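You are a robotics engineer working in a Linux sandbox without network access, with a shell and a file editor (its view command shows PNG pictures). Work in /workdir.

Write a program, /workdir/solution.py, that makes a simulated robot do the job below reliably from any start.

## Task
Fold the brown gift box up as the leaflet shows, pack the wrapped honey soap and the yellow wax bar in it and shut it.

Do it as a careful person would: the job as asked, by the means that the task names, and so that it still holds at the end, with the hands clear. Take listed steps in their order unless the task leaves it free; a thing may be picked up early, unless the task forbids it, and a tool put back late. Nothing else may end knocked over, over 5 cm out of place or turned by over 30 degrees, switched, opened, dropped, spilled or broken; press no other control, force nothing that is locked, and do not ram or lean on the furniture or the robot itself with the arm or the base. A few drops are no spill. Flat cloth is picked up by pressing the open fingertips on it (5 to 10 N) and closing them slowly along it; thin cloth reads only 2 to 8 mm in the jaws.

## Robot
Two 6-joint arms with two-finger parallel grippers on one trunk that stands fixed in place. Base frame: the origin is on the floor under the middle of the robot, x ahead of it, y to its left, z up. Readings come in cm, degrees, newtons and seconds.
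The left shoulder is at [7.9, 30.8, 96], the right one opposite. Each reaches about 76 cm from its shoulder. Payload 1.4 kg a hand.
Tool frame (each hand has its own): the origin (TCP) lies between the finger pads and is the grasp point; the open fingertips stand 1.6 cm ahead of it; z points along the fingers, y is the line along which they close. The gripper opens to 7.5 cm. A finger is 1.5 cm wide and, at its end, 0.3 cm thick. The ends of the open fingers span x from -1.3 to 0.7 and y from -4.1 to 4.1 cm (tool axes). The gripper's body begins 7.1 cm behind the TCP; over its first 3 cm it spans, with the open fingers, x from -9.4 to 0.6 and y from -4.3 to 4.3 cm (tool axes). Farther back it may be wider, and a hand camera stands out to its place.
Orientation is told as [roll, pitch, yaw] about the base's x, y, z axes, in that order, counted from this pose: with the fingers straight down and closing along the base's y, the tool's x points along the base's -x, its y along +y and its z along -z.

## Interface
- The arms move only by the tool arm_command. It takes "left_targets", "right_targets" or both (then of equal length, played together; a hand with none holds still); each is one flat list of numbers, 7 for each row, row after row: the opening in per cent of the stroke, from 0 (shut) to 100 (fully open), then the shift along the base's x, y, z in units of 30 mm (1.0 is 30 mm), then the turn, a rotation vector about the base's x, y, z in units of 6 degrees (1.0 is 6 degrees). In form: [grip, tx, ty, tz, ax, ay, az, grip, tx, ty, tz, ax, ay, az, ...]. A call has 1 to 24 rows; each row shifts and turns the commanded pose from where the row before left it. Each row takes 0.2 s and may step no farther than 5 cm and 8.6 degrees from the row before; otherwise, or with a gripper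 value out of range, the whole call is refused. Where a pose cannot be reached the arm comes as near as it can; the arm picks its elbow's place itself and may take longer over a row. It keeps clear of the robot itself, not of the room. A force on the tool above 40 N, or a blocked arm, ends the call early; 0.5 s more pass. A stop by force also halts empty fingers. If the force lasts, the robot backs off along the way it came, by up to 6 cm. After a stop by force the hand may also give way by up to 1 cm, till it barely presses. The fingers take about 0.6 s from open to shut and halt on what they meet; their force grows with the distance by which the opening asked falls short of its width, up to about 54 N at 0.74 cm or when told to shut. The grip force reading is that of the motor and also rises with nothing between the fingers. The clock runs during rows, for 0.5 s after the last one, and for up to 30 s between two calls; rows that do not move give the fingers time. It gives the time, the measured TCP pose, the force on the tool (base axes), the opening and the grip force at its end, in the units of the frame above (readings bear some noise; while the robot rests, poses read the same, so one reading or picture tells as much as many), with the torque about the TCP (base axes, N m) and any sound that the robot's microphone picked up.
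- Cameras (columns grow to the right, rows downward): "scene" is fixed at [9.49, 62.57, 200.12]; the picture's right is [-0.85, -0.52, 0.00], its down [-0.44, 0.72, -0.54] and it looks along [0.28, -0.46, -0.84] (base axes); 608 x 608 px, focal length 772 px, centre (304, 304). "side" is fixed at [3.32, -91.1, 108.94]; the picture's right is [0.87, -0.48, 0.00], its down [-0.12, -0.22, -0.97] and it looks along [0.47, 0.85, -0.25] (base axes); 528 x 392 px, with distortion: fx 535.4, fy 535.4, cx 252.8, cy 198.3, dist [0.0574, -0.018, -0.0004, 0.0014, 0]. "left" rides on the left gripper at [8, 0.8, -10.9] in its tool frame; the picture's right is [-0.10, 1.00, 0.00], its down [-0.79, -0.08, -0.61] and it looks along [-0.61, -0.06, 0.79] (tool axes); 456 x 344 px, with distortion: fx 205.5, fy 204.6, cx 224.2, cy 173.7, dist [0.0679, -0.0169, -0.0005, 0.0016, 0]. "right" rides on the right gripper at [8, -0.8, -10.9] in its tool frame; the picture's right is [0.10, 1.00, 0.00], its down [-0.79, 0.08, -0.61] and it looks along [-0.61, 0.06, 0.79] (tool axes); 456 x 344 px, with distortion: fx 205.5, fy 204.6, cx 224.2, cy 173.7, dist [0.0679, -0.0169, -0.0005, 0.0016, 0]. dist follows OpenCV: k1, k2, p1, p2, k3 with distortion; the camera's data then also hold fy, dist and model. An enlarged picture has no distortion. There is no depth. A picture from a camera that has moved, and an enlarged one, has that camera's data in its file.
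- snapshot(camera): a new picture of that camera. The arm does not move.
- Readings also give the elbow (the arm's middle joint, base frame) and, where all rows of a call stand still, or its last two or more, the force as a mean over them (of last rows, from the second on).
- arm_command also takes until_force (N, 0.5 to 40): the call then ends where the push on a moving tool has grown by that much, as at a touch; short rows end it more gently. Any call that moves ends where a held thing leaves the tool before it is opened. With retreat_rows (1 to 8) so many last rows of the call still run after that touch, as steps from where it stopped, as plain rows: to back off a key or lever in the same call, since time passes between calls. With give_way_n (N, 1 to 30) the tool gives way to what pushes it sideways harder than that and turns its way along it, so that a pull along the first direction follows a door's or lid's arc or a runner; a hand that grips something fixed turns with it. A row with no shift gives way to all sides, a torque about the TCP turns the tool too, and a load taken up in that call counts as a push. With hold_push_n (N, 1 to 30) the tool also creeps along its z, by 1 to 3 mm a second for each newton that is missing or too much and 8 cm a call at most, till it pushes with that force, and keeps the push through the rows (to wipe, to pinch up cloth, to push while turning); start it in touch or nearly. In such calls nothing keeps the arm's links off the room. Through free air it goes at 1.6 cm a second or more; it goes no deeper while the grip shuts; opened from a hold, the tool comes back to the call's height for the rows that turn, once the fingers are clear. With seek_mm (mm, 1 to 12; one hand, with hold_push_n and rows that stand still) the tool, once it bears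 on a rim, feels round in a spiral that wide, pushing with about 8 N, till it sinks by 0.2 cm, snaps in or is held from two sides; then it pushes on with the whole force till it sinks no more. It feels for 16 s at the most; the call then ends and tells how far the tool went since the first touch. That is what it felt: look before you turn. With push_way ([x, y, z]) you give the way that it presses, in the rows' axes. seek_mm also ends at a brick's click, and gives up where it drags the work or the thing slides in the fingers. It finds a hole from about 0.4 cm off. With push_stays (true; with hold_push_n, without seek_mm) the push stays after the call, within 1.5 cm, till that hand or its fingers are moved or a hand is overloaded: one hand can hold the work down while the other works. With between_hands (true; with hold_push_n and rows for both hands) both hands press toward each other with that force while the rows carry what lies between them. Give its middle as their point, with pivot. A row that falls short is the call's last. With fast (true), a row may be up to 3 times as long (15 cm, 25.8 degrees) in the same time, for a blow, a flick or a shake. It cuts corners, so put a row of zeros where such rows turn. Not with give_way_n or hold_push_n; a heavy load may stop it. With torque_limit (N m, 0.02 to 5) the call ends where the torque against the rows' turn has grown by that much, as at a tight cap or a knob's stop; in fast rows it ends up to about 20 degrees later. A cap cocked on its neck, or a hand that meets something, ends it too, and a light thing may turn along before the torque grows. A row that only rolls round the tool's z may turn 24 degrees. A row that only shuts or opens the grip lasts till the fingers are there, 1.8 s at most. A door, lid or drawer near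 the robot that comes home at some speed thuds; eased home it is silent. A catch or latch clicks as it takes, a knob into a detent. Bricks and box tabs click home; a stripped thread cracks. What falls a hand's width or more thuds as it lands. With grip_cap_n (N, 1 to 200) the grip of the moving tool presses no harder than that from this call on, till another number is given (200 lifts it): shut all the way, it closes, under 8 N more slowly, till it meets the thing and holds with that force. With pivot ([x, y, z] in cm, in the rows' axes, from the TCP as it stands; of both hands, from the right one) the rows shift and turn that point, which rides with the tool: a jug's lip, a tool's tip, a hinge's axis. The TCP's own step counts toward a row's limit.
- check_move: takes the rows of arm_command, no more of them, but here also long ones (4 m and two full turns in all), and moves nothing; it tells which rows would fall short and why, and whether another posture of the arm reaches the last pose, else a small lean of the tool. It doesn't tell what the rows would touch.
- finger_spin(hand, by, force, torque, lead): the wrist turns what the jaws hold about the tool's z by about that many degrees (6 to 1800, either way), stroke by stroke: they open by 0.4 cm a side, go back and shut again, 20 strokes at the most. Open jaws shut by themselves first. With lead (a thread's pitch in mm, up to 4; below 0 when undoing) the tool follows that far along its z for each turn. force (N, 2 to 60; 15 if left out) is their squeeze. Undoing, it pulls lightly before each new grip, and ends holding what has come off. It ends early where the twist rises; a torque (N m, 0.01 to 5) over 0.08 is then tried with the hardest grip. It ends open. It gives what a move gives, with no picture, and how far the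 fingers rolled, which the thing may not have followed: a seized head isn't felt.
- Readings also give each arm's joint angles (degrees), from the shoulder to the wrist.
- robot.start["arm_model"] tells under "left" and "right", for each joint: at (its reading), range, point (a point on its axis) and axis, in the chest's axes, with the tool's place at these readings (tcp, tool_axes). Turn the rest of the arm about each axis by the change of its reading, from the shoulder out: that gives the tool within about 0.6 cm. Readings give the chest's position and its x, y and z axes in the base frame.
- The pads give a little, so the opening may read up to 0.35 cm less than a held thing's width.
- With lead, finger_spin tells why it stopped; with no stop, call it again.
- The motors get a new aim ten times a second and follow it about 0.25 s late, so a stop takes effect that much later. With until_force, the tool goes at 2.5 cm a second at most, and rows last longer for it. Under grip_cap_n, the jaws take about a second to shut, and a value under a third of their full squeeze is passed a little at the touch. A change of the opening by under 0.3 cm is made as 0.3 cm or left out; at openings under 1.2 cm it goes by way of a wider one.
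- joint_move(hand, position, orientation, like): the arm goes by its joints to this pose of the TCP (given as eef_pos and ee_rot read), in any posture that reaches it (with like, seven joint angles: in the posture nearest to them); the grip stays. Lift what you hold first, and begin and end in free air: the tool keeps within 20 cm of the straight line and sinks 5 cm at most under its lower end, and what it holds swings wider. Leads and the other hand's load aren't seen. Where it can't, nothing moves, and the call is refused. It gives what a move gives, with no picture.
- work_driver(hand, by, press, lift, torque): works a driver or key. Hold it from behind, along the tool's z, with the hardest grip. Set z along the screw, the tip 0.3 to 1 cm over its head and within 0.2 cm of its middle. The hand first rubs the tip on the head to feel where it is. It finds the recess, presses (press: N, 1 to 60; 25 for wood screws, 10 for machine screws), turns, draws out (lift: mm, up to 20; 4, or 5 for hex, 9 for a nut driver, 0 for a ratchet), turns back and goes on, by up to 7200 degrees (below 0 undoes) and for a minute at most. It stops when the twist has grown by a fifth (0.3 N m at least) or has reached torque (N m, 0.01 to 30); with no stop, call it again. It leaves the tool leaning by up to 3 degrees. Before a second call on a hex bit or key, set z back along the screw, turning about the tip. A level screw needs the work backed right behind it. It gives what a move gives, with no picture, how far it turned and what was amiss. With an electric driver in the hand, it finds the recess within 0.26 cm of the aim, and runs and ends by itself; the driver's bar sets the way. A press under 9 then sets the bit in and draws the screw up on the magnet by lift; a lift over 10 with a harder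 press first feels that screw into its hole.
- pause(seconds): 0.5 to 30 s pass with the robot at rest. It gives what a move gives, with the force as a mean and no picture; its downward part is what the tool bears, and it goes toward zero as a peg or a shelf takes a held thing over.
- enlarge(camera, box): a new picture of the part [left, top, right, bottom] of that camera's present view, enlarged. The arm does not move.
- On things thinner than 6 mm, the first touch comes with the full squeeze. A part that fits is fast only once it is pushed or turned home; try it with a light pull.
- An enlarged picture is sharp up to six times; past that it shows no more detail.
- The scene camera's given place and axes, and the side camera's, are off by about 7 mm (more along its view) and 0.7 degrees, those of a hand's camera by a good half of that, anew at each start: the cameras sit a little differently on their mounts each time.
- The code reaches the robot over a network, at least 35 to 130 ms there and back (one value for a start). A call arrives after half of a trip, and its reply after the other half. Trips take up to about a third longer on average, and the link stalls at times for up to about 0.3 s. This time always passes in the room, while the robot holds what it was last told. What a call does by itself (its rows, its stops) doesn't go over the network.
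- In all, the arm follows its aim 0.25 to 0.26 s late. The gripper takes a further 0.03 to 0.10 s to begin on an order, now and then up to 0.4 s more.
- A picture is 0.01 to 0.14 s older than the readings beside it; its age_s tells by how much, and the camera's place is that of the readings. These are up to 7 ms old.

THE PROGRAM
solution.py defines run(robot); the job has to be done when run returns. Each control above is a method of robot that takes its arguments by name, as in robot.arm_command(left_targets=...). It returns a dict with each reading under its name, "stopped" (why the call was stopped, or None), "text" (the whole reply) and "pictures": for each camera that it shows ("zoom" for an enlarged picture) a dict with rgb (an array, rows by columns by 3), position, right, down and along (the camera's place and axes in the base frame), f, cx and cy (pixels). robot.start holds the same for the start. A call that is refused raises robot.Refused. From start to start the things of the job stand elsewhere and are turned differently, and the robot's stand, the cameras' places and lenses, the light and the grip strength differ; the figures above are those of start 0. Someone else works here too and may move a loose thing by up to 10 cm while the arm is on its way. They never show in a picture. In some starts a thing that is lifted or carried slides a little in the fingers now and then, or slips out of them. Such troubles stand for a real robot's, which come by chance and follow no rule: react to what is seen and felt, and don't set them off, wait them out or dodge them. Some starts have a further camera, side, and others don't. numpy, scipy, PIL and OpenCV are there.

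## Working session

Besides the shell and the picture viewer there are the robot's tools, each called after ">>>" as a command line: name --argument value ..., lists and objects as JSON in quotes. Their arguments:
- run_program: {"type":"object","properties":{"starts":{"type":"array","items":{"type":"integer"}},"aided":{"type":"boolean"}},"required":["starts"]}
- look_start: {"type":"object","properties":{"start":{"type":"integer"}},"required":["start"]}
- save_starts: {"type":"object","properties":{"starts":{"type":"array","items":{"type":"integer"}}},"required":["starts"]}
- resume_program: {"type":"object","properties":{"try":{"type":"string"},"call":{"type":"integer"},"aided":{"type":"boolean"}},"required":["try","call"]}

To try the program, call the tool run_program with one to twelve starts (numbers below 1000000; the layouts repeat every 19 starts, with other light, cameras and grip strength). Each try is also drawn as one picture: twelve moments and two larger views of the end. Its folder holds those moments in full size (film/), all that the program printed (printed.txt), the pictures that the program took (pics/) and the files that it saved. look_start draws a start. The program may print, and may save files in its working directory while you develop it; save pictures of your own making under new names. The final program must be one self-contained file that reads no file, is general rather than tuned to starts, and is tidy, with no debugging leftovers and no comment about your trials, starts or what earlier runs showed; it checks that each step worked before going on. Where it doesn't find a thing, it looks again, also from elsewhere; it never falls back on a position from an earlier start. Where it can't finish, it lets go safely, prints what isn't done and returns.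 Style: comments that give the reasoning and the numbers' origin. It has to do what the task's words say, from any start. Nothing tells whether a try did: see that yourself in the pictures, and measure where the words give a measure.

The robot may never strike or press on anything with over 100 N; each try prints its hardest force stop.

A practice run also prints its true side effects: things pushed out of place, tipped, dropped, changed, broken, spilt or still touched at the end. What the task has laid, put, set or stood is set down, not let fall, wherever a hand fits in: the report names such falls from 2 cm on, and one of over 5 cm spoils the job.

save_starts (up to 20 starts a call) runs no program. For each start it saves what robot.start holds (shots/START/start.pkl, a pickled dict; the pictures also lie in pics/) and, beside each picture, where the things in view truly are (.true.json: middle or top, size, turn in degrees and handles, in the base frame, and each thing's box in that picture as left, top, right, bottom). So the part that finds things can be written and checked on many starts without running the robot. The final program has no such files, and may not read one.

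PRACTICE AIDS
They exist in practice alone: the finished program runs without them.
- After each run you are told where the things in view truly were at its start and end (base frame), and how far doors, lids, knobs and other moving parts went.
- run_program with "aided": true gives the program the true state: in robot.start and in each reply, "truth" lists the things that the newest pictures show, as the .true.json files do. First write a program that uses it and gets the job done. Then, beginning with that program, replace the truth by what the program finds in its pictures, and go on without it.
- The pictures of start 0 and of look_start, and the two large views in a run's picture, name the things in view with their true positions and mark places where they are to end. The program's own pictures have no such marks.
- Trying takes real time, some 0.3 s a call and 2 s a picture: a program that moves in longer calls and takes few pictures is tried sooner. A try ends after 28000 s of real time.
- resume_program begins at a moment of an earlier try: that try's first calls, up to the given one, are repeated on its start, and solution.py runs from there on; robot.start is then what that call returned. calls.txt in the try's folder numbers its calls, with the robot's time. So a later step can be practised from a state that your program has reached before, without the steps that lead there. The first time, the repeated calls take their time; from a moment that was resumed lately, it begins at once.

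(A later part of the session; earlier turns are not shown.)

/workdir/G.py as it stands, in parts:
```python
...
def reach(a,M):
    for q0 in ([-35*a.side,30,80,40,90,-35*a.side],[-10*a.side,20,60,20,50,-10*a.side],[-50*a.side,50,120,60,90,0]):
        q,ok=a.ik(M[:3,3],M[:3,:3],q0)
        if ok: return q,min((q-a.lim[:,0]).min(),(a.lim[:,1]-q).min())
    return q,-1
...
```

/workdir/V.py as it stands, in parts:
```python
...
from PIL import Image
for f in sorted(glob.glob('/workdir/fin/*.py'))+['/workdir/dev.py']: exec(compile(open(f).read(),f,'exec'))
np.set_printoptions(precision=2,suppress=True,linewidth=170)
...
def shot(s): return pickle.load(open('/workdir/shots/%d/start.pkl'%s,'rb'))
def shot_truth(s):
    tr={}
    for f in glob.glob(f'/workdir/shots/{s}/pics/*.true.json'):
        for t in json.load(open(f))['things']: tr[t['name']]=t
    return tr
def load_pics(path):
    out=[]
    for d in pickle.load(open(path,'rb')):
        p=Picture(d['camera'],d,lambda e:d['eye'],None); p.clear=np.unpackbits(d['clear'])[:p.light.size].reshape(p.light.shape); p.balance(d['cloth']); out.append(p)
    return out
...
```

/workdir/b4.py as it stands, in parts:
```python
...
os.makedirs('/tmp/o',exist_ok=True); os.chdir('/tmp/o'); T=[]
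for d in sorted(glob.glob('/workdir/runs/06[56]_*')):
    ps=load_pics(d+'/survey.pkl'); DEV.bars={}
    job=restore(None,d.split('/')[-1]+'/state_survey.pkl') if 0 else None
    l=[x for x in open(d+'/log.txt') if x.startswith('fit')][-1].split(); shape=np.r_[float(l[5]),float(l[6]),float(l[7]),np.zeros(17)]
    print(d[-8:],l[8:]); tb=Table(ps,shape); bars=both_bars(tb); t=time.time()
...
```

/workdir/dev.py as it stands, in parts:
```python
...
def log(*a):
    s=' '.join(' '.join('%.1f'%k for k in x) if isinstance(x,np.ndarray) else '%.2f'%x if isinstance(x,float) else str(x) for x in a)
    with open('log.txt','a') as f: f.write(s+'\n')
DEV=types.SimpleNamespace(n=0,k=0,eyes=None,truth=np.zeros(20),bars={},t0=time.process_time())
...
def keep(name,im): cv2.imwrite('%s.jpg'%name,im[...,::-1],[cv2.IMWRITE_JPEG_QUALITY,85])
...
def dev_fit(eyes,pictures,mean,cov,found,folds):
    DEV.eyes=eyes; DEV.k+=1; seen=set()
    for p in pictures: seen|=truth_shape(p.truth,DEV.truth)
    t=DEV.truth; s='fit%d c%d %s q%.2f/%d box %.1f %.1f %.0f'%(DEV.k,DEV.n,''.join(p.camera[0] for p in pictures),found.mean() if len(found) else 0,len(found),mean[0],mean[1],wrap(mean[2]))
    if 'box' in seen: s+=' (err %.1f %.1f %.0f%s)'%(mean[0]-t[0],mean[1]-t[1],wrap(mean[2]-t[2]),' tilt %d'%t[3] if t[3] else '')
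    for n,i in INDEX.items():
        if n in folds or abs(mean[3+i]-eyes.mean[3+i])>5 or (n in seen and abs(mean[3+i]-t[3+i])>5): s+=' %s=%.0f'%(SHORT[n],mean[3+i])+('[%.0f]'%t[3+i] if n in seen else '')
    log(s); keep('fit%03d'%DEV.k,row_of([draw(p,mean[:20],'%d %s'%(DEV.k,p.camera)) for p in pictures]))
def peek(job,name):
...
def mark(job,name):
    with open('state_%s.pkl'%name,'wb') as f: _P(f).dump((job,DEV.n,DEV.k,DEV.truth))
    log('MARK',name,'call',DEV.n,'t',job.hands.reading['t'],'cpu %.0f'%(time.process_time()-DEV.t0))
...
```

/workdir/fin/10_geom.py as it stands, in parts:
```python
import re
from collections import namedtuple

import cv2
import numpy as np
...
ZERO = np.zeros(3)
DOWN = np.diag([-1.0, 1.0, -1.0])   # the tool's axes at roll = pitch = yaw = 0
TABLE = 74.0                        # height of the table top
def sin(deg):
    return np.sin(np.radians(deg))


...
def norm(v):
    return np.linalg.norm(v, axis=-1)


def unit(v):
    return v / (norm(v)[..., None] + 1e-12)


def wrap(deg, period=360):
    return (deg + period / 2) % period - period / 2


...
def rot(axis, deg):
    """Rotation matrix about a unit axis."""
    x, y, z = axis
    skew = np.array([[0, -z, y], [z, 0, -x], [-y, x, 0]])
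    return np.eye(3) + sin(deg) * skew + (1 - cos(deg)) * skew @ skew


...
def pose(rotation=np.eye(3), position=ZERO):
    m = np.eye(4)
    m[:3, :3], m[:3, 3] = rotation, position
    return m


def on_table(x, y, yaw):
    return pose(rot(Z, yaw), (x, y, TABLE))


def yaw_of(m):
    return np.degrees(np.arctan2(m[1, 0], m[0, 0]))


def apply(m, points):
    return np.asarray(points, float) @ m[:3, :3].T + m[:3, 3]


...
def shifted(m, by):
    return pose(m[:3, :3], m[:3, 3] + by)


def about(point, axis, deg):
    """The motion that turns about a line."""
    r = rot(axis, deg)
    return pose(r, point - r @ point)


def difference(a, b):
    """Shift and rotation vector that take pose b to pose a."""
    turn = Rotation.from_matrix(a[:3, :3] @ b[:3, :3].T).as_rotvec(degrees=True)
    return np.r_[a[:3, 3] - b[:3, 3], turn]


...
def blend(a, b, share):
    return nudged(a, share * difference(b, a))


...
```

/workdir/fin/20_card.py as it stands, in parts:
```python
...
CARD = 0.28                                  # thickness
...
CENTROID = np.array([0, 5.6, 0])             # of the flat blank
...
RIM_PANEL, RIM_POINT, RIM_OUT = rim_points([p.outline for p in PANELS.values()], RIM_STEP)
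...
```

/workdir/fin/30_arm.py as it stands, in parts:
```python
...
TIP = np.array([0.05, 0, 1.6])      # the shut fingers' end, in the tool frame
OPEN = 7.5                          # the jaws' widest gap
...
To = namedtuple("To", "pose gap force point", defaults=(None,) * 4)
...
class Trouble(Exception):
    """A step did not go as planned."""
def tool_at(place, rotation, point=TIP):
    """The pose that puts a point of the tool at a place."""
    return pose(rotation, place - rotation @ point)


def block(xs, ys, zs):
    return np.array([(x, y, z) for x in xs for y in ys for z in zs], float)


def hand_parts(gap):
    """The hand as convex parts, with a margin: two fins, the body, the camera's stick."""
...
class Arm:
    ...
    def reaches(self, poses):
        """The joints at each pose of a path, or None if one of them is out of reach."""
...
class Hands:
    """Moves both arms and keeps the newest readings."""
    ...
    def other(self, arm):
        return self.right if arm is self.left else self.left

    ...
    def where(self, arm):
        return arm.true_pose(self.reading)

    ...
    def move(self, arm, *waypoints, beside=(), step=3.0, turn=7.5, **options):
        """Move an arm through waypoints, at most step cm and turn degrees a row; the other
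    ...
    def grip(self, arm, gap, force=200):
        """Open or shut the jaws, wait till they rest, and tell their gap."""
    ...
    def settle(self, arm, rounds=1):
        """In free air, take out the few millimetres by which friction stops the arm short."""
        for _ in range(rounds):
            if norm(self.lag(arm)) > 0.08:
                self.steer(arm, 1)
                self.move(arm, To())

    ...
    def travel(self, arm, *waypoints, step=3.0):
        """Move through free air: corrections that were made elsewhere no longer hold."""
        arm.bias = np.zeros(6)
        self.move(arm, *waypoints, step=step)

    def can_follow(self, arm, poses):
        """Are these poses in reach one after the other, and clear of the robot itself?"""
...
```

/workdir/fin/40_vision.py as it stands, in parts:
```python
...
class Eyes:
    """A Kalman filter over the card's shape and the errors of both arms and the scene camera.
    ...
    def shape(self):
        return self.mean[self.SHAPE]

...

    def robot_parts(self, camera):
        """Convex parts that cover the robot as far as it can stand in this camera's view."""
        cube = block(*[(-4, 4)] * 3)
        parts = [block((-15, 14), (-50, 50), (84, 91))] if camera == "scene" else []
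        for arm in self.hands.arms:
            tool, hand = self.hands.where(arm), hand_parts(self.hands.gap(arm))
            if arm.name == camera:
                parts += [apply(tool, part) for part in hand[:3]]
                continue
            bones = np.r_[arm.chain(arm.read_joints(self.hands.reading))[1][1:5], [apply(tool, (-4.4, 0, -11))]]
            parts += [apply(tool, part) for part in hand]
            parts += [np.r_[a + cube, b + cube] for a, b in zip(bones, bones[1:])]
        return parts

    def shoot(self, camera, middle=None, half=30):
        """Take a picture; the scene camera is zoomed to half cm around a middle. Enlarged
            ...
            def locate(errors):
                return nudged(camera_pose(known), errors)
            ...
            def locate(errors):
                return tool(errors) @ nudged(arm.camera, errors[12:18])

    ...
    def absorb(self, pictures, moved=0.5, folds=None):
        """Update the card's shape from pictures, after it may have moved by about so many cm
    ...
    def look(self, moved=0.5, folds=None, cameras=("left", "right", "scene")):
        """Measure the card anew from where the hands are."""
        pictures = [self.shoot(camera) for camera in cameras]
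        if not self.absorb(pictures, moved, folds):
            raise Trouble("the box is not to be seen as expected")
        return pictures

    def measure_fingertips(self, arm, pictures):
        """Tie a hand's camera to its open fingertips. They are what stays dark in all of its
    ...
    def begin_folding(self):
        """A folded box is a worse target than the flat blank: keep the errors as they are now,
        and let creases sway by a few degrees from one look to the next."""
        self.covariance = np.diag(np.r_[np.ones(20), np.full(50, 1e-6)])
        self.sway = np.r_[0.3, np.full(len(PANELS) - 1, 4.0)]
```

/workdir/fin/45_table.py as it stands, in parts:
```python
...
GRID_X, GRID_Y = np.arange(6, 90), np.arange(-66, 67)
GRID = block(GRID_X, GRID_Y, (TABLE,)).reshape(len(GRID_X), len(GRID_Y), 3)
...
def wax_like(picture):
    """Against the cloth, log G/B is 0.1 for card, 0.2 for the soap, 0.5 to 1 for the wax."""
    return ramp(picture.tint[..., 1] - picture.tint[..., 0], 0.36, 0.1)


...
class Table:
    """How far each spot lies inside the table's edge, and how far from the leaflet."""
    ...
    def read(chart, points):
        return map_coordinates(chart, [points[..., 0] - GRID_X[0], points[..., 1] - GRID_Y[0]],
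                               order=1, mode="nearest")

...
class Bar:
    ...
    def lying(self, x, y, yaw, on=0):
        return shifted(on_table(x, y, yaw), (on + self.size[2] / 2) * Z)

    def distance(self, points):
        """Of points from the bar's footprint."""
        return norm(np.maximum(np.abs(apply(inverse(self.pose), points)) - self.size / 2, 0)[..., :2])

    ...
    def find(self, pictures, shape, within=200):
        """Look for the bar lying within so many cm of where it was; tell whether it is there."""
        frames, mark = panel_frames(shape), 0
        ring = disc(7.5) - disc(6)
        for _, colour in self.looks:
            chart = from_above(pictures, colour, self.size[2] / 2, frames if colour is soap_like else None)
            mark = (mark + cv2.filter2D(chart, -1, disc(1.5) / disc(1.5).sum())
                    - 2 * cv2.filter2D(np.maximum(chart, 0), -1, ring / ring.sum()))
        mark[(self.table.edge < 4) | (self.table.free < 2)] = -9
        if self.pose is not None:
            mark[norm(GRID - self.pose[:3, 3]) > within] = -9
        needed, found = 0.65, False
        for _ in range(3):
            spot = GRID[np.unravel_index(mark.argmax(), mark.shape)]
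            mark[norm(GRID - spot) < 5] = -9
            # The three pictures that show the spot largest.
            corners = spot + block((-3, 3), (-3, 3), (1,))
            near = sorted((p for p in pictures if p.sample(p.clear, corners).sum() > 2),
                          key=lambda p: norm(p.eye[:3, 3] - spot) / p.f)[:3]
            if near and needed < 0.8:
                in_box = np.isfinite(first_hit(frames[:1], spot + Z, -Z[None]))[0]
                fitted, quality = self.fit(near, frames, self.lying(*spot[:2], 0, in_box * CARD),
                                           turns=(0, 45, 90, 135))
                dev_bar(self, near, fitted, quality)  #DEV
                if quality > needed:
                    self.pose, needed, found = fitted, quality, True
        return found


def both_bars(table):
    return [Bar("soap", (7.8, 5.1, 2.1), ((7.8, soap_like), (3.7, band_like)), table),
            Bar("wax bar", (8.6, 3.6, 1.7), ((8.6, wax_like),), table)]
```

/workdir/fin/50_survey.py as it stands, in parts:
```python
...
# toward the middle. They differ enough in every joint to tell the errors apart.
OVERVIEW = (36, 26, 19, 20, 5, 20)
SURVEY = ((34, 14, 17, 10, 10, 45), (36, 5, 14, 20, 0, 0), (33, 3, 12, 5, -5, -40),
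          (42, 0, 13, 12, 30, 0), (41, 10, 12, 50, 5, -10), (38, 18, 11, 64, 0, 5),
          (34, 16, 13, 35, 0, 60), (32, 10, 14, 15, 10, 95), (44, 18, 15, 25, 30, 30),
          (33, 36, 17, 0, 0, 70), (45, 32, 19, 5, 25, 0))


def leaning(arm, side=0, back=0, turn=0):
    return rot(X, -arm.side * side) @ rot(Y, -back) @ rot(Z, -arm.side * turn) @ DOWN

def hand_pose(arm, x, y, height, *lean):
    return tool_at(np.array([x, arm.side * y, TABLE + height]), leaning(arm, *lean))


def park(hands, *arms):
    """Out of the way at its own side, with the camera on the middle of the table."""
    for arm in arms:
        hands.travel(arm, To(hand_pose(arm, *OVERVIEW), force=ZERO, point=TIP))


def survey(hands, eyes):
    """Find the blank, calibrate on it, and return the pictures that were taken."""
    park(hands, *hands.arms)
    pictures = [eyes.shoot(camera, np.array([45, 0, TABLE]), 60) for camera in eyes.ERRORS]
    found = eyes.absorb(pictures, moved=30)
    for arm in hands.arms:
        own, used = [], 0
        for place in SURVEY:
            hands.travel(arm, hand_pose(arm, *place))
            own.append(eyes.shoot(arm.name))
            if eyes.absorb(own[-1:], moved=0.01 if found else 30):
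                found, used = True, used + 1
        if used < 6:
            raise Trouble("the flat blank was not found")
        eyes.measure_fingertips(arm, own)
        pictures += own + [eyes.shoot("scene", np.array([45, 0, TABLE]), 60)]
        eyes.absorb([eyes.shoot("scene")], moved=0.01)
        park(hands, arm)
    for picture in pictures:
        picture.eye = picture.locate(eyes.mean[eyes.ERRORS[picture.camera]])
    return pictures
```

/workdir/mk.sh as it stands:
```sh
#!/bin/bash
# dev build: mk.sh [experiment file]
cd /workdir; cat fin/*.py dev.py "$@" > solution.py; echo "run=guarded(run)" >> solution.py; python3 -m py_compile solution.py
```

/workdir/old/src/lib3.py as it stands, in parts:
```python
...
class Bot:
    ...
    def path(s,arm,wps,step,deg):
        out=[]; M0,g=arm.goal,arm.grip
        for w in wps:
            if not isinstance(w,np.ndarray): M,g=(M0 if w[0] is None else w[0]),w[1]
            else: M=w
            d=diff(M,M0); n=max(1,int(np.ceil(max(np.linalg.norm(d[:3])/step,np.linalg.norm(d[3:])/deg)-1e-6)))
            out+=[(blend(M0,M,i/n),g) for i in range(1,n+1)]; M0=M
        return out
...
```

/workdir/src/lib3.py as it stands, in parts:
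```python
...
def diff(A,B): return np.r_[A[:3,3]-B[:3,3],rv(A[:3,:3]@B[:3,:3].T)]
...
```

View /workdir/pics/sheet.png

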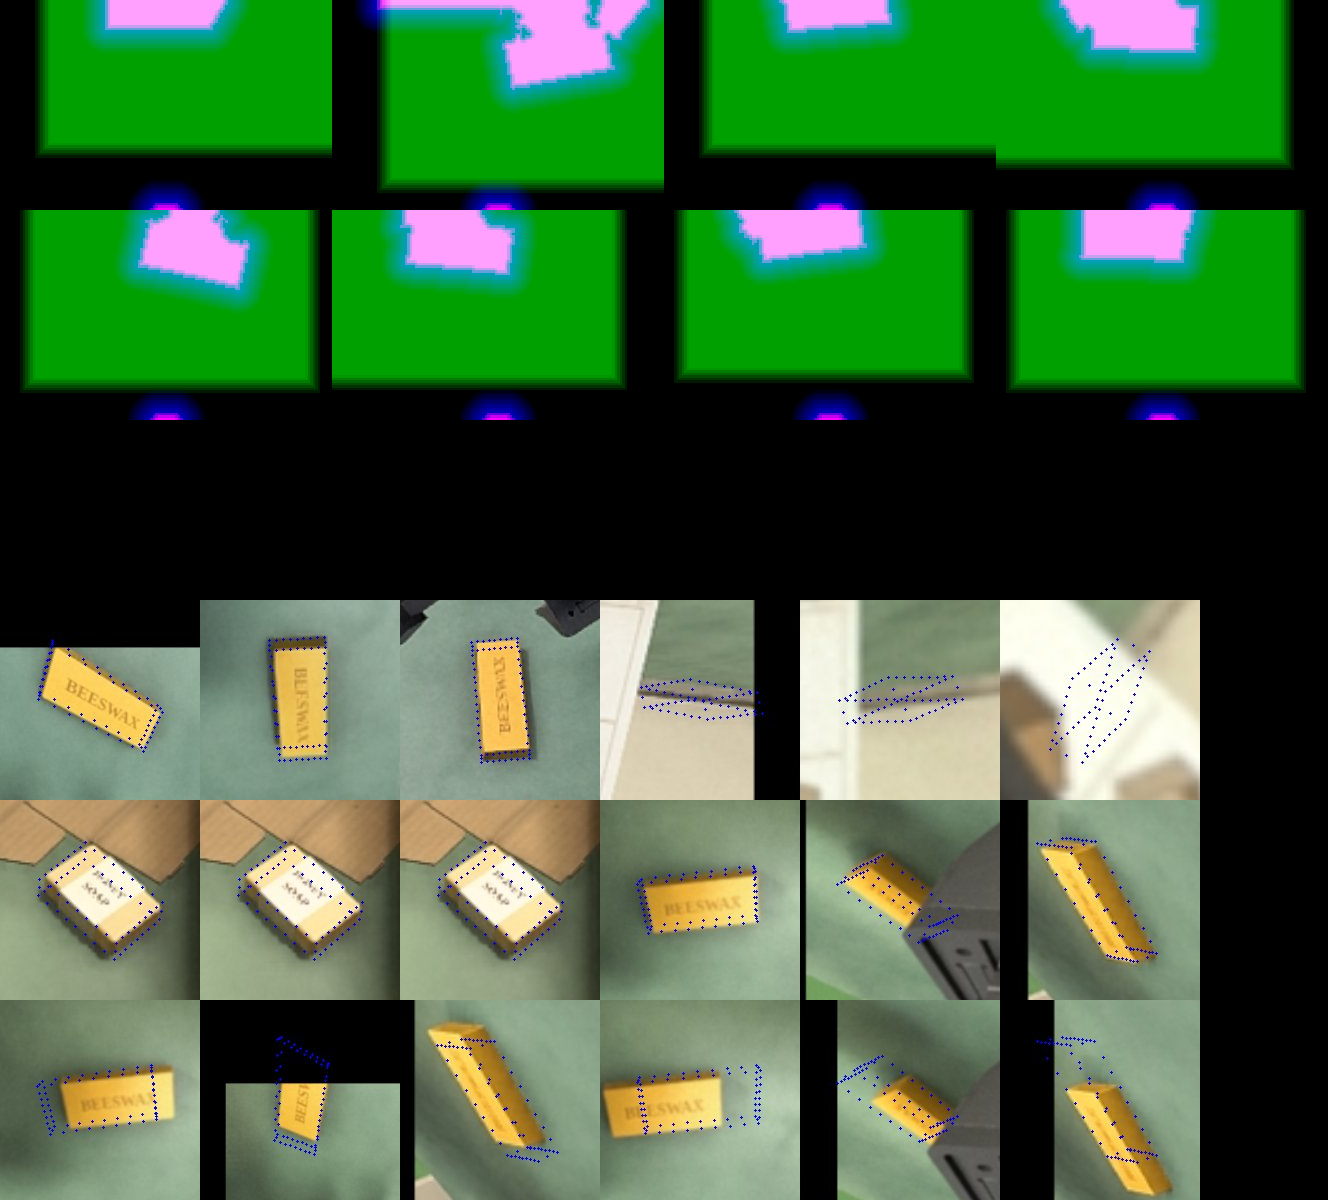

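```bash
cd /workdir && sed -i 's/picture.tint\[..., 0\], 0.36, 0.1)/picture.tint[..., 0], 0.33, 0.08)/; s/mark\[(self.table.edge < 4) | (self.table.free < 2)\] = -9/mark[(self.table.edge < 4) | (self.table.free < 2) | (GRID[..., 0] > 80)] = -9/' fin/45_table.py && cat > b6.py <<'EOF'
from V import *
st=shot(0); L,R=Arm(st,'left'),Arm(st,'right'); print(L.limits.T)
def G(x,y,yaw,lean,roll): return tool_at(np.array([x,y,TABLE+.8]),rot(Z,yaw)@rot(X,roll)@rot(Y,-lean)@DOWN)
t=time.time(); n=0
for s in range(19):
    tr=shot_truth(s); out='%2d'%s
    for name,a in (('wrapped honey soap',L),('yellow wax bar',R)):
        if name not in tr: continue
        x,y=tr[name]['centre'][:2]; yaw=tr[name]['yaw']; ok={}
        for roll in (0,12,-12,22,-22):
            for f in (0,180):
                l=[lean for lean in (-25,-12,0,12,24,30,36) if a.reaches([shifted(G(x,y,yaw+f,lean,roll),7*Z),G(x,y,yaw+f,lean,roll)])]; n+=7
                if l: ok['%d r%d'%(wrap(yaw+f),roll)]='%d..%d'%(l[0],l[-1])
            if ok: break
        out+=' | (%.0f,%.0f) %s'%(x,y,' '.join(k+':'+v for k,v in ok.items()))
    print(out)
print((time.time()-t)/n)
EOF
python3 b6.py
```

```text
[[-148.  -88.    2.  -88.    2. -118.]
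 [ 173.  118.  175.   88.  178.  118.]]
 0 | (69,17) 10 r-12:36..36 | (55,-43) 20 r0:12..36
 1 | (48,18) -49 r0:0..36 | (48,-35) 19 r0:-12..36
 2 | (40,25) -9 r0:-25..36 | (49,-35) 13 r0:0..36
 3 | (59,33) 125 r0:-25..-12 -55 r0:24..36 | (59,-39) -96 r12:-25..36
 4 | (25,24) 52 r0:-25..36 -128 r0:-25..12 | (23,-35) 115 r0:-25..0 -65 r0:-25..36
 5 | (55,22) 21 r0:12..36 | (43,-32) 129 r0:-25..-25 -51 r0:-25..36
 6 | (51,29) 16 r0:0..36 | (60,-11) -43 r0:36..36 137 r0:-25..-25
 7 | (45,25) 4 r0:-12..36 | (42,-31) 127 r0:-25..-25 -53 r0:-25..36
 8 | (24,25) -44 r0:-25..30 | (35,-36) -8 r0:-25..36
 9 | (36,22) 19 r0:-25..36 | (29,-22) -19 r0:-25..36 161 r0:-25..-25
10 | (35,38) 149 r0:-25..-25 -31 r0:-25..36 | (40,-30) 74 r0:-25..36 -106 r0:-25..30
11 | (34,23) -101 r0:-25..36 79 r0:-25..36 | (35,-20) -13 r0:-25..36
12 | (52,46) 100 r0:-12..36 -80 r0:-25..30 | (45,-20) 93 r0:-25..36 -87 r0:-25..36
13 | (62,36) -55 r0:30..36 125 r0:-25..-12 | (35,-28) 78 r0:-25..36 -102 r0:-25..24
14 | (39,34) -14 r0:-25..36 | (34,-22) 87 r0:-25..36 -93 r0:-25..24
15 | (46,46) 114 r0:-25..36 -66 r0:-25..36 | (32,-22) -24 r0:-25..36
16 | (24,34) 30 r0:-25..30 | (35,-30) 12 r0:-25..36
17 | (46,31) 53 r0:-25..36 -127 r0:-25..-25 | (37,-38) 15 r0:-25..36
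18 | (26,35) 6 r0:-25..30 | (27,-26) 35 r0:-25..36
0.0075740814208984375
```

```bash
cd /workdir && python3 - <<'EOF'
s=open('fin/50_survey.py').read()
s=s.replace("OVERVIEW = (36, 26, 19, 20, 5, 20)","ASIDE = (34, 36, 19, 25, 0, 25)")
s=s.replace('''    """Out of the way at its own side, with the camera on the middle of the table."""
    for arm in arms:
        hands.travel(arm, To(hand_pose(arm, *OVERVIEW), force=ZERO, point=TIP))
''','''    """Out of the scene camera's way, with the hand's camera on the middle of the table."""
    for arm in arms:
        hands.travel(arm, To(hand_pose(arm, *ASIDE), OPEN, ZERO, TIP))
''')
a=s.index('def survey')
s=s[:a]+'''def survey(hands, eyes, moved):
    """Find the flat blank, calibrate on it, and return the pictures that were taken."""
    pictures = []
    for arm in hands.arms:
        park(hands, arm)
        pictures.append(eyes.shoot("scene", np.array([45, 0, TABLE]), 60))
        own = []
        for place in SURVEY:
            hands.travel(arm, hand_pose(arm, *place))
            own.append(eyes.shoot(arm.name))
        used = 0
        for picture in pictures[-1:] + own:
            if eyes.absorb([picture], moved):
                moved, used = 0.01, used + 1
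        if used < 6:
            raise Trouble("the flat blank was not found")
        eyes.measure_fingertips(arm, own)
        pictures += own
        park(hands, arm)
    pictures.append(eyes.shoot("scene"))
    eyes.absorb(pictures[-1:], moved)
    for picture in pictures:
        picture.eye = picture.locate(eyes.mean[eyes.ERRORS[picture.camera]])
    return pictures


'''
s=s.replace('''    for arm in hands.arms:
        park(hands, arm)
        pictures.append''','''    park(hands, *hands.arms)
    for arm in hands.arms:
        pictures.append''')
open('fin/50_survey.py','w').write(s)
EOF
cat > fin/55_arrange.py <<'EOF'
# ======================================================================================
# Arranging the table. The hands lean well only from their own sides, so the blank is
# folded in two places: first with its lid to one side, then turned with its lid far.
# ======================================================================================

FLAT_RIM = RIM_POINT[::4] * (1, 1, 0)
BASE_RIM = RIM_POINT[np.abs(RIM_POINT[:, 1]) < 5.6][::3] * (1, 1, 0)    # with both walls up
# Spots to press on: the middles of the larger panels.
PRESS_SPOTS = np.array([(u * s, v, CARD) for s in (1, -1) for u, v in (
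    (5, -8.5), (5, 0), (5, 8.5), (4.5, 17), (4, 25), (11.3, -8.3), (11.3, 8.3), (10.8, 17.5),
    (12.5, 0), (19, 0))])


def route(table, start, goal, rim, middle=ZERO):
    """Poses from start to goal that keep a rim off the leaflet, and what that way costs.
    The way may bulge to any side."""
    turn, a, b = wrap(yaw_of(goal) - yaw_of(start)), apply(start, middle), apply(goal, middle)
    shares = np.linspace(0, 1, 2 + int(norm(b - a) / 1.2 + abs(turn) / 4))
    straight = np.array([shifted(about(a, Z, s * turn), s * (b - a)) @ start for s in shares])
    rims, bow = np.array([apply(m, rim) for m in straight]), sin(180 * shares)[:, None]

    def cost(bulge):
        room = table.room(rims + (bow * bulge)[:, None]).min(axis=1)
        inside = table.inside(a + shares[:, None] * (b - a) + bow * bulge)
        return (np.mean(np.maximum(1.5 - room, 0) ** 2) * 10 + np.mean(np.maximum(7 - inside, 0) ** 2)
                + 0.1 * norm(bulge))

    bulge = min(block((-5, -2.5, 0, 3), (-6, -3, 0, 3, 6), (0,)), key=cost)
    return [shifted(m, k * bulge) for m, k in zip(straight, bow)], cost(bulge)


def choose_places(table, box):
    """Where to fold the walls, and where to do the rest: the poses that suit the arms best,
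    with the floor on the table and room behind the box."""
    def second_cost(x):
        room = table.room(block((x + 6,), (-12, -6, 0, 6, 12), (0,))).min()
        return abs(x - 38) + 2 * max(0, 11 - room) + 3 * max(0, 8 - table.inside(x * X))

    second = on_table(min(np.arange(35, 40.1, 0.5), key=second_cost), 0, -90)

    def first_cost(place):
        return (0.3 * abs(place[0, 3] - 33) + max(0, 8 - table.inside(place[:3, 3]))
                + 0.04 * abs(wrap(yaw_of(place) - yaw_of(box)))
                + route(table, box, place, FLAT_RIM, CENTROID)[1]
                + route(table, place, second, BASE_RIM)[1])

    return min((on_table(x, 0, yaw) for x in (31.5, 33, 34.5) for yaw in (5, 175)), key=first_cost), second


def pointing(arm, place):
    """The shut fingertip at a place. The farther that is, the more the hand has to lean."""
    away = (place - arm.points[1]) * (1, 1, 0)
    bearing = np.degrees(np.arctan2(away[1], away[0]))
    lean = np.interp(norm(away), (25, 40, 50, 60, 68), (0, 8, 20, 34, 43))
    return tool_at(place, rot(Z, bearing) @ rot(Y, -lean) @ rot(Z, -0.55 * bearing) @ DOWN)


def drag(hands, tracks):
    """Press a fingertip of each given arm on something and move it along its track. The pads
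    grip (friction 1) better than things do on the cloth (0.7)."""
    paths = {arm: [pointing(arm, place) for place in track] for arm, track in tracks.items()}

    def all_move(waypoints, step):
        first, *second = (waypoints(arm, path) for arm, path in paths.items())
        hands.move(next(iter(paths)), *first, beside=sum(second, []), step=step)

    def pulling(arm, path):
        return [To(m, force=6 * (0.7 * way - Z)) for m, way in zip(path[1:], unit(np.diff(tracks[arm], axis=0)))]

    for arm in paths:
        arm.bias = np.zeros(6)
    all_move(lambda arm, path: [To(shifted(path[0], 7 * Z), 0, ZERO, TIP)], 3)
    all_move(lambda arm, path: [shifted(path[0], Z)], 2)
    all_move(lambda arm, path: [path[0], To(force=-6 * Z)], 0.4)
    all_move(pulling, 3)
    # Lift from where the fingers are, not from where they were aimed, or they drag on.
    all_move(lambda arm, path: [To(hands.where(arm), force=-6 * Z), To(force=ZERO),
                                shifted(hands.where(arm), Z), shifted(hands.where(arm), 9 * Z)], 3)


def plan_stroke(job, way):
    """Two fingertip tracks, far apart, that carry the blank along as much of a way as can be."""
    hands, table = job.hands, job.table
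    tracks = np.stack([apply(m, PRESS_SPOTS) for m in way], axis=1)
    usable = (table.inside(tracks) > 2.5) & (table.room(tracks) > 11) & (tracks[..., 0] > 26)
    left, right = (usable & (norm(tracks[..., :2] - arm.points[1, :2]) < 58)
                   & (arm.side * tracks[..., 1] > -9) for arm in hands.arms)
    apart = tracks[:, None, :, 1] - tracks[None, :, :, 1]
    counts = np.cumprod(left[:, None] & right[None] & (apart > 19), axis=2).sum(axis=2)
    merit = counts + 0.2 * np.minimum(norm(tracks[:, None, 0] - tracks[None, :, 0]), 32)
    for best in np.argsort(-merit, axis=None)[:25]:
        pair = np.unravel_index(best, merit.shape)
        count = counts[pair]
        stroke = {arm: tracks[i, :count] for arm, i in zip(hands.arms, pair)}
        if count > 1 and all(arm.reaches([pointing(arm, p) for p in track[::-3]] + [pointing(arm, track[0])])
                             for arm, track in stroke.items()):
            return stroke, way[count - 1]
    raise Trouble("the hands find no hold on the blank")


def place_blank(job, goal):
    hands, eyes = job.hands, job.eyes
    for _ in range(8):
        miss = difference(goal, eyes.box)
        if norm(miss[:3]) < 1.2 and abs(miss[5]) < 4:
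            return
        stroke, end = plan_stroke(job, route(job.table, eyes.box, goal, FLAT_RIM, CENTROID)[0])
        log("stroke", *[t[i][:2] for t in stroke.values() for i in (0, -1)], "to", end[:2, 3], yaw_of(end))  #DEV
        drag(hands, stroke)
        eyes.expect(end)
        eyes.look(moved=3)
    raise Trouble("the blank does not follow the fingers")


def grasp_on(bar, flip, lean):
    """The hand's pose in a bar's frame: across its width, the fingertips 0.75 over its bottom."""
    return tool_at((0.75 - bar.size[2] / 2) * Z, rot(Z, flip) @ rot(Y, -lean) @ DOWN)


def nearer_arm(hands, bar):
    return hands.left if bar.pose[1, 3] > 0 else hands.right


def plan_grasp(job, bar, leans, onward):
    """A grasp that is in reach, as are the poses to which onward(grasp) carries the bar."""
    arm = nearer_arm(job.hands, bar)
    for flip in sorted((0, 180), key=lambda flip: abs(wrap(yaw_of(bar.pose) + flip))):
        for lean in leans:
            grasp = grasp_on(bar, flip, lean)
            poses = [m @ grasp for m in [shifted(bar.pose, 6 * Z), bar.pose] + onward(grasp)]
            body = np.array([apply(m, hand_parts(OPEN)[2]) for m in poses[:2]])
            if job.table.room(body).min() > -2 and job.hands.can_follow(arm, poses):
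                return grasp
    return None


def look_for(job, bar, within=15):
    """Find a bar from where the hands are, else from a few other places at their own sides."""
    hands, eyes = job.hands, job.eyes
    arm = nearer_arm(hands, bar) if bar.pose is not None else hands.left
    if bar.find([eyes.shoot(arm.name)], eyes.shape, within):
        return
    park(hands, *hands.arms)
    pictures = [eyes.shoot("scene", np.array([45, 0, TABLE]), 60)]
    for arm in (arm, hands.other(arm)):
        for place in SIDE_VIEWS:
            if bar.find(pictures, eyes.shape):
                return park(hands, *hands.arms)
            hands.travel(arm, hand_pose(arm, *place))
            pictures.append(eyes.shoot(arm.name))
        park(hands, arm)
    raise Trouble(f"the {bar.name} was not found")


def pick_up(job, bar, leans, onward):
    """Grip a bar where it lies. Returns the arm and the grasp, or None if none is in reach."""
    hands = job.hands
    for _ in range(4):
        arm, before = nearer_arm(hands, bar), bar.pose
        grasp = plan_grasp(job, bar, leans, onward)
        if grasp is None:
            return None
        # Someone may move the bar meanwhile, so look again from right above it.
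        hover = shifted(bar.pose @ grasp, 6 * Z)
        hands.travel(arm, To(blend(arm.aim.pose, shifted(hover, 8 * Z), 0.7), OPEN, ZERO, TIP), hover)
        look_for(job, bar)
        if bar.pose[:3, 0] @ before[:3, 0] < 0:
            bar.pose = bar.pose @ pose(rot(Z, 180))
        miss = difference(shifted(bar.pose @ grasp, 6 * Z), arm.aim.pose)
        if norm(miss[:3]) > 1.5 or norm(miss[3:]) > 12:
            continue
        hands.move(arm, shifted(bar.pose @ grasp, 2.5 * Z))
        hands.settle(arm)
        hands.move(arm, bar.pose @ grasp, step=0.8)
        hands.settle(arm)
        if abs(hands.grip(arm, 0, 20) - bar.size[1]) < 0.6:
            return arm, grasp
        let_loose(hands, arm, bar)
    raise Trouble(f"the {bar.name} could not be gripped")


def let_loose(hands, arm, bar):
    hands.grip(arm, min(bar.size[1] + 1.6, OPEN))
    hands.travel(arm, shifted(arm.aim.pose, 7 * Z), step=1.5)


def in_the_way(job, bar):
    """Does the bar lie where the card or the hands will come low over the table?"""
    zone = block(np.arange(22, 56), np.arange(-33, 34), (TABLE,))
    return bar.distance(zone).min() < 1 or bar.distance(job.swept).min() < 2.5


def spare_places(job, bar):
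    """Places at the bar's side of the table that are out of the way, the handiest first."""
    side, trial = nearer_arm(job.hands, bar).side, copy(bar)
    others = np.array([b.pose[:3, 3] for b in job.bars if b is not bar])
    spots = block(np.arange(30, 58, 2), side * np.arange(24, 50, 1.5), (TABLE,))
    for spot in sorted(spots, key=lambda spot: norm(spot - (40, side * 39, TABLE))):
        trial.pose = bar.lying(*spot[:2], 0)
        if (job.table.inside(spot) > 5 and job.table.room(spot) > 13 and norm(others - spot).min() > 12
                and not in_the_way(job, trial)):
            yield trial.pose


def set_aside(job, bar):
    """Carry a bar, a centimetre over the table, to where it is out of the way and lies straight."""
    hands = job.hands
    place = next(spare_places(job, bar), None)
    if place is None:
        raise Trouble(f"there is no room for the {bar.name}")

    def onward(grasp):
        goal = place @ pose(rot(Z, 0 if grasp[1, 1] > 0 else 180))
        return [shifted(blend(bar.pose, goal, share), Z) for share in np.linspace(0, 1, 5)] + [goal]

    held = pick_up(job, bar, (12, 0, 24, 32, 37, -15), onward)
    if held:
        arm, grasp = held
        *over, goal = onward(grasp)
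        hands.move(arm, *[m @ grasp for m in over], step=2)
        hands.settle(arm)
        hands.move(arm, goal @ grasp, step=0.4)
        let_loose(hands, arm, bar)
        bar.pose = goal
    else:       # too far for a grip: draw it nearer with a fingertip on its top
        arm, top = nearer_arm(hands, bar), apply(bar.pose, bar.size * Z / 2)
        pull = unit((arm.points[1] - top) * (1, 1, 0))
        drag(hands, {arm: top + np.arange(0, 10, 1.2)[:, None] * pull})
        bar.pose = shifted(bar.pose, 8 * pull)
    look_for(job, bar)
    park(hands, arm)


def arrange(job):
    """Find everything, set the bars aside and bring the blank to its first place."""
    hands, eyes = job.hands, job.eyes
    pictures = survey(hands, eyes, moved=30)
    job.table = Table(pictures, eyes.shape)
    job.bars = both_bars(job.table)
    for bar in job.bars:
        if not bar.find(pictures, eyes.shape):
            look_for(job, bar)
    first, job.place = choose_places(job.table, eyes.box)
    log("places", first[:2, 3], yaw_of(first), job.place[:2, 3])  #DEV
    job.swept = np.concatenate(
        [apply(m, FLAT_RIM) for m in route(job.table, eyes.box, first, FLAT_RIM, CENTROID)[0]]
        + [apply(m, BASE_RIM) for m in route(job.table, first, job.place, BASE_RIM)[0]])
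    for bar in job.bars:
        for _ in range(4):
            if in_the_way(job, bar):
                set_aside(job, bar)
    eyes.look(moved=1)
    place_blank(job, first)
    # The fine work is done here, so this is where the arms should be known best.
    survey(hands, eyes, moved=0.3)
    place_blank(job, first)
    eyes.begin_folding()


EOF
python3 - <<'EOF'
s=open('/workdir/fin/50_survey.py').read()
s=s.replace('''(33, 36, 17, 0, 0, 70), (45, 32, 19, 5, 25, 0))
''','''(33, 36, 17, 0, 0, 70), (45, 32, 19, 5, 25, 0))
# From these the hand sees its own side of the table and stays clear of a box that stands up.
SIDE_VIEWS = ((27, 34, 19, 0, -15, 0), (42, 36, 19, 0, 15, 0), (36, 24, 19, 15, 0, 10),
              (30, 28, 19, 0, 0, 90))
''')
open('/workdir/fin/50_survey.py','w').write(s)
s=open('/workdir/fin/40_vision.py').read()
s=s.replace('''    def robot_parts(self, camera):''','''    def expect(self, box):
        self.mean[:3] = box[0, 3], box[1, 3], yaw_of(box)

    def robot_parts(self, camera):''')
open('/workdir/fin/40_vision.py','w').write(s)
s=open('/workdir/fin/10_geom.py').read()
s=s.replace("from collections import namedtuple\n","from collections import namedtuple\nfrom copy import copy\n")
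open('/workdir/fin/10_geom.py','w').write(s)
EOF
cat > exp/f2.py <<'EOF'
class Job: pass
def run(robot):
    job=Job(); job.hands=Hands(robot); job.eyes=DEV.eyes=Eyes(job.hands)
    arrange(job)
    mark(job,'A')
EOF
cat > b7.py <<'EOF'
from V import *
import V,types
V.log=lambda *a:None; V.keep=lambda *a:None
st=shot(0); hands=types.SimpleNamespace(left=Arm(st,'left'),right=Arm(st,'right')); hands.arms=hands.left,hands.right
for d in sorted(glob.glob('/workdir/runs/06[56]_*')):
    ps=load_pics(d+'/survey.pkl')
    l=[x for x in open(d+'/log.txt') if x.startswith('fit')][-1].split(); shape=np.r_[float(l[5]),float(l[6]),float(l[7]),np.zeros(17)]
    job=types.SimpleNamespace(hands=hands,table=Table(ps,shape)); job.bars=both_bars(job.table)
    for b in job.bars: b.find(ps,shape)
    box=on_table(*shape[:3]); t=time.time(); A,B=choose_places(job.table,box); t=time.time()-t
    r1,r2=route(job.table,box,A,FLAT_RIM,CENTROID),route(job.table,A,B,BASE_RIM)
    job.swept=np.concatenate([apply(m,FLAT_RIM) for m in r1[0]]+[apply(m,BASE_RIM) for m in r2[0]])
    print(d[-8:],shape[:3],'A',A[:2,3],round(yaw_of(A)),'B',B[0,3],'cost %.1f %.1f t%.1f'%(r1[1],r2[1],t),[(in_the_way(job,b),next(spare_places(job,b))[:2,3]) for b in job.bars])
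    for i in range(5):
        if norm(difference(A,box))<.1: break
        try: s,box=plan_stroke(job,route(job.table,box,A,FLAT_RIM,CENTROID)[0])
        except Trouble as e: print('   ',e); break
        print('   ',*[np.round(t[i][:2]) for t in s.values() for i in (0,-1)],'->',box[:2,3],round(yaw_of(box)))
EOF
python3 b7.py
```

```text
Traceback (most recent call last):
  File "/workdir/b7.py", line 10, in <module>
    box=on_table(*shape[:3]); t=time.time(); A,B=choose_places(job.table,box); t=time.time()-t
                                                 ~~~~~~~~~~~~~^^^^^^^^^^^^^^^
  File "/workdir/fin/55_arrange.py", line 39, in choose_places
    second = on_table(min(np.arange(35, 40.1, 0.5), key=second_cost), 0, -90)
                      ~~~^^^^^^^^^^^^^^^^^^^^^^^^^^^^^^^^^^^^^^^^^^^
  File "/workdir/fin/55_arrange.py", line 37, in second_cost
    return abs(x - 38) + 2 * max(0, 11 - room) + 3 * max(0, 8 - table.inside(x * X))
                                                                ~~~~~~~~~~~~^^^^^^^
  File "/workdir/fin/45_table.py", line 90, in inside
    return self.read(self.edge, points)
           ~~~~~~~~~^^^^^^^^^^^^^^^^^^^
  File "/workdir/fin/45_table.py", line 86, in read
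    return map_coordinates(chart, [points[..., 0] - GRID_X[0], points[..., 1] - GRID_Y[0]],
RuntimeError: input and output rank must be > 0
```

```bash
cd /workdir && python3 - <<'EOF'
s=open('/workdir/fin/45_table.py').read()
s=s.replace('''        return map_coordinates(chart, [points[..., 0] - GRID_X[0], points[..., 1] - GRID_Y[0]],
                               order=1, mode="nearest")''','''        cells = (points - GRID[0, 0]).reshape(-1, 3).T[:2]
        return map_coordinates(chart, cells, order=1, mode="nearest").reshape(points.shape[:-1])''')
open('/workdir/fin/45_table.py','w').write(s)
EOF
python3 b7.py
```

```text
5_start0 [ 44.2 -10.9 -52. ] A [34.5  0. ] 5 B 38.0 cost 0.0 0.0 t0.1 [(np.False_, array([40., 39.])), (np.False_, array([ 40., -39.]))]
    [55.  3.] [29. 17.] [ 45. -25.] [46. -7.] -> [34.5  0. ] 5
5_start4 [ 31.2  -1.1 -26. ] A [33.  0.] 5 B 37.0 cost 1.7 1.1 t0.1 [(np.True_, array([40., 39.])), (np.True_, array([ 40., -39.]))]
    [46. 20.] [35. 25.] [ 32. -11.] [39. -8.] -> [33. -0.] 5
_start24 [56.4  0.4 64. ] A [34.5  0. ] 5 B 38.0 cost 0.0 0.0 t0.1 [(np.True_, array([40., 39.])), (np.True_, array([ 40., -39.]))]
    [36. 15.] [36. 25.] [54. -4.] [30. -0.] -> [34.5  0. ] 5
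_start25 [ 39.7   9.  -88. ] A [33.  0.] 5 B 38.0 cost 0.0 0.0 t0.1 [(np.True_, array([40., 39.])), (np.True_, array([ 40., -39.]))]
    [57. 14.] [31. 18.] [ 40. -10.] [52. -1.] -> [33.42  0.42] -6
    [40. 25.] [35. 25.] [44. -9.] [45. -7.] -> [33.  0.] 5
_start28 [ 36.6   0.5 -53. ] A [33.  0.] 5 B 38.0 cost 0.0 0.0 t0.1 [(np.True_, array([40., 39.])), (np.True_, array([ 40., -39.]))]
    [54. 19.] [27. 25.] [33. -9.] [39. -8.] -> [33.  0.] 5
_start31 [36.5 12.3 79. ] A [33.  0.] 5 B 38.0 cost 0.0 0.0 t0.1 [(np.False_, array([40. , 40.5])), (np.True_, array([ 40., -39.]))]
    [31. 25.] [43. 11.] [44.  6.] [30. -9.] -> [33.43  0.68] 11
    [33. 26.] [35. 25.] [46. -5.] [45. -7.] -> [33. -0.] 5
_start32 [  43.8    3.3 -138. ] A [33.  0.] 175 B 38.0 cost 0.0 0.0 t0.1 [(np.False_, array([40., 39.])), (np.True_, array([ 40., -39.]))]
    [34.  6.] [29.  9.] [ 58. -18.] [ 27. -25.] -> [33. -0.] 175
_start46 [ 34.8   5.1 145. ] A [33.  0.] 175 B 38.0 cost 0.0 0.0 t0.1 [(np.True_, array([40., 39.])), (np.False_, array([ 40., -39.]))]
    [36. 15.] [29.  9.] [ 34. -15.] [ 42. -18.] -> [33.  0.] 175
```

```bash
cd /workdir && python3 - <<'EOF'
s=open('/workdir/fin/55_arrange.py').read()
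s=s.replace('''            if in_the_way(job, bar):
                set_aside(job, bar)
''','''            if not in_the_way(job, bar) and plan_grasp(job, bar, PACKING_LEANS, lambda grasp: []) is not None:
                break
            set_aside(job, bar)
''')
s=s.replace('''    (12.5, 0), (19, 0))])
''','''    (12.5, 0), (19, 0))])
PACKING_LEANS = (30, 24, 36)    # at which the hand fits between the front wall and the lid
''')
open('/workdir/fin/55_arrange.py','w').write(s)
s=open('/workdir/dev.py').read()
s=s.replace("    log(s); keep('fit%03d'","    if len(pictures)==1 and not folds and 'box' in seen and len(found) and found.mean()>.8 and norm(mean[:2]-eyes.mean[:2])<.5 and np.max(eyes.sway)==0: return\n    log(s); keep('fit%03d'")
open('/workdir/dev.py','w').write(s)
EOF
cat > lg.sh <<'EOF'
#!/bin/bash
# lg.sh [width] [grep -v pattern]: logs of the last batch
n=$(ls -d /workdir/runs/* | tail -1 | sed 's/.*runs\///; s/_.*//'); for d in /workdir/runs/${n}_*; do echo "== $d"; grep -v "${2:-^zzz}" $d/log.txt | cut -c1-${1:-200}; done
EOF
./mk.sh exp/f2.py
```

```text
(no output)
```

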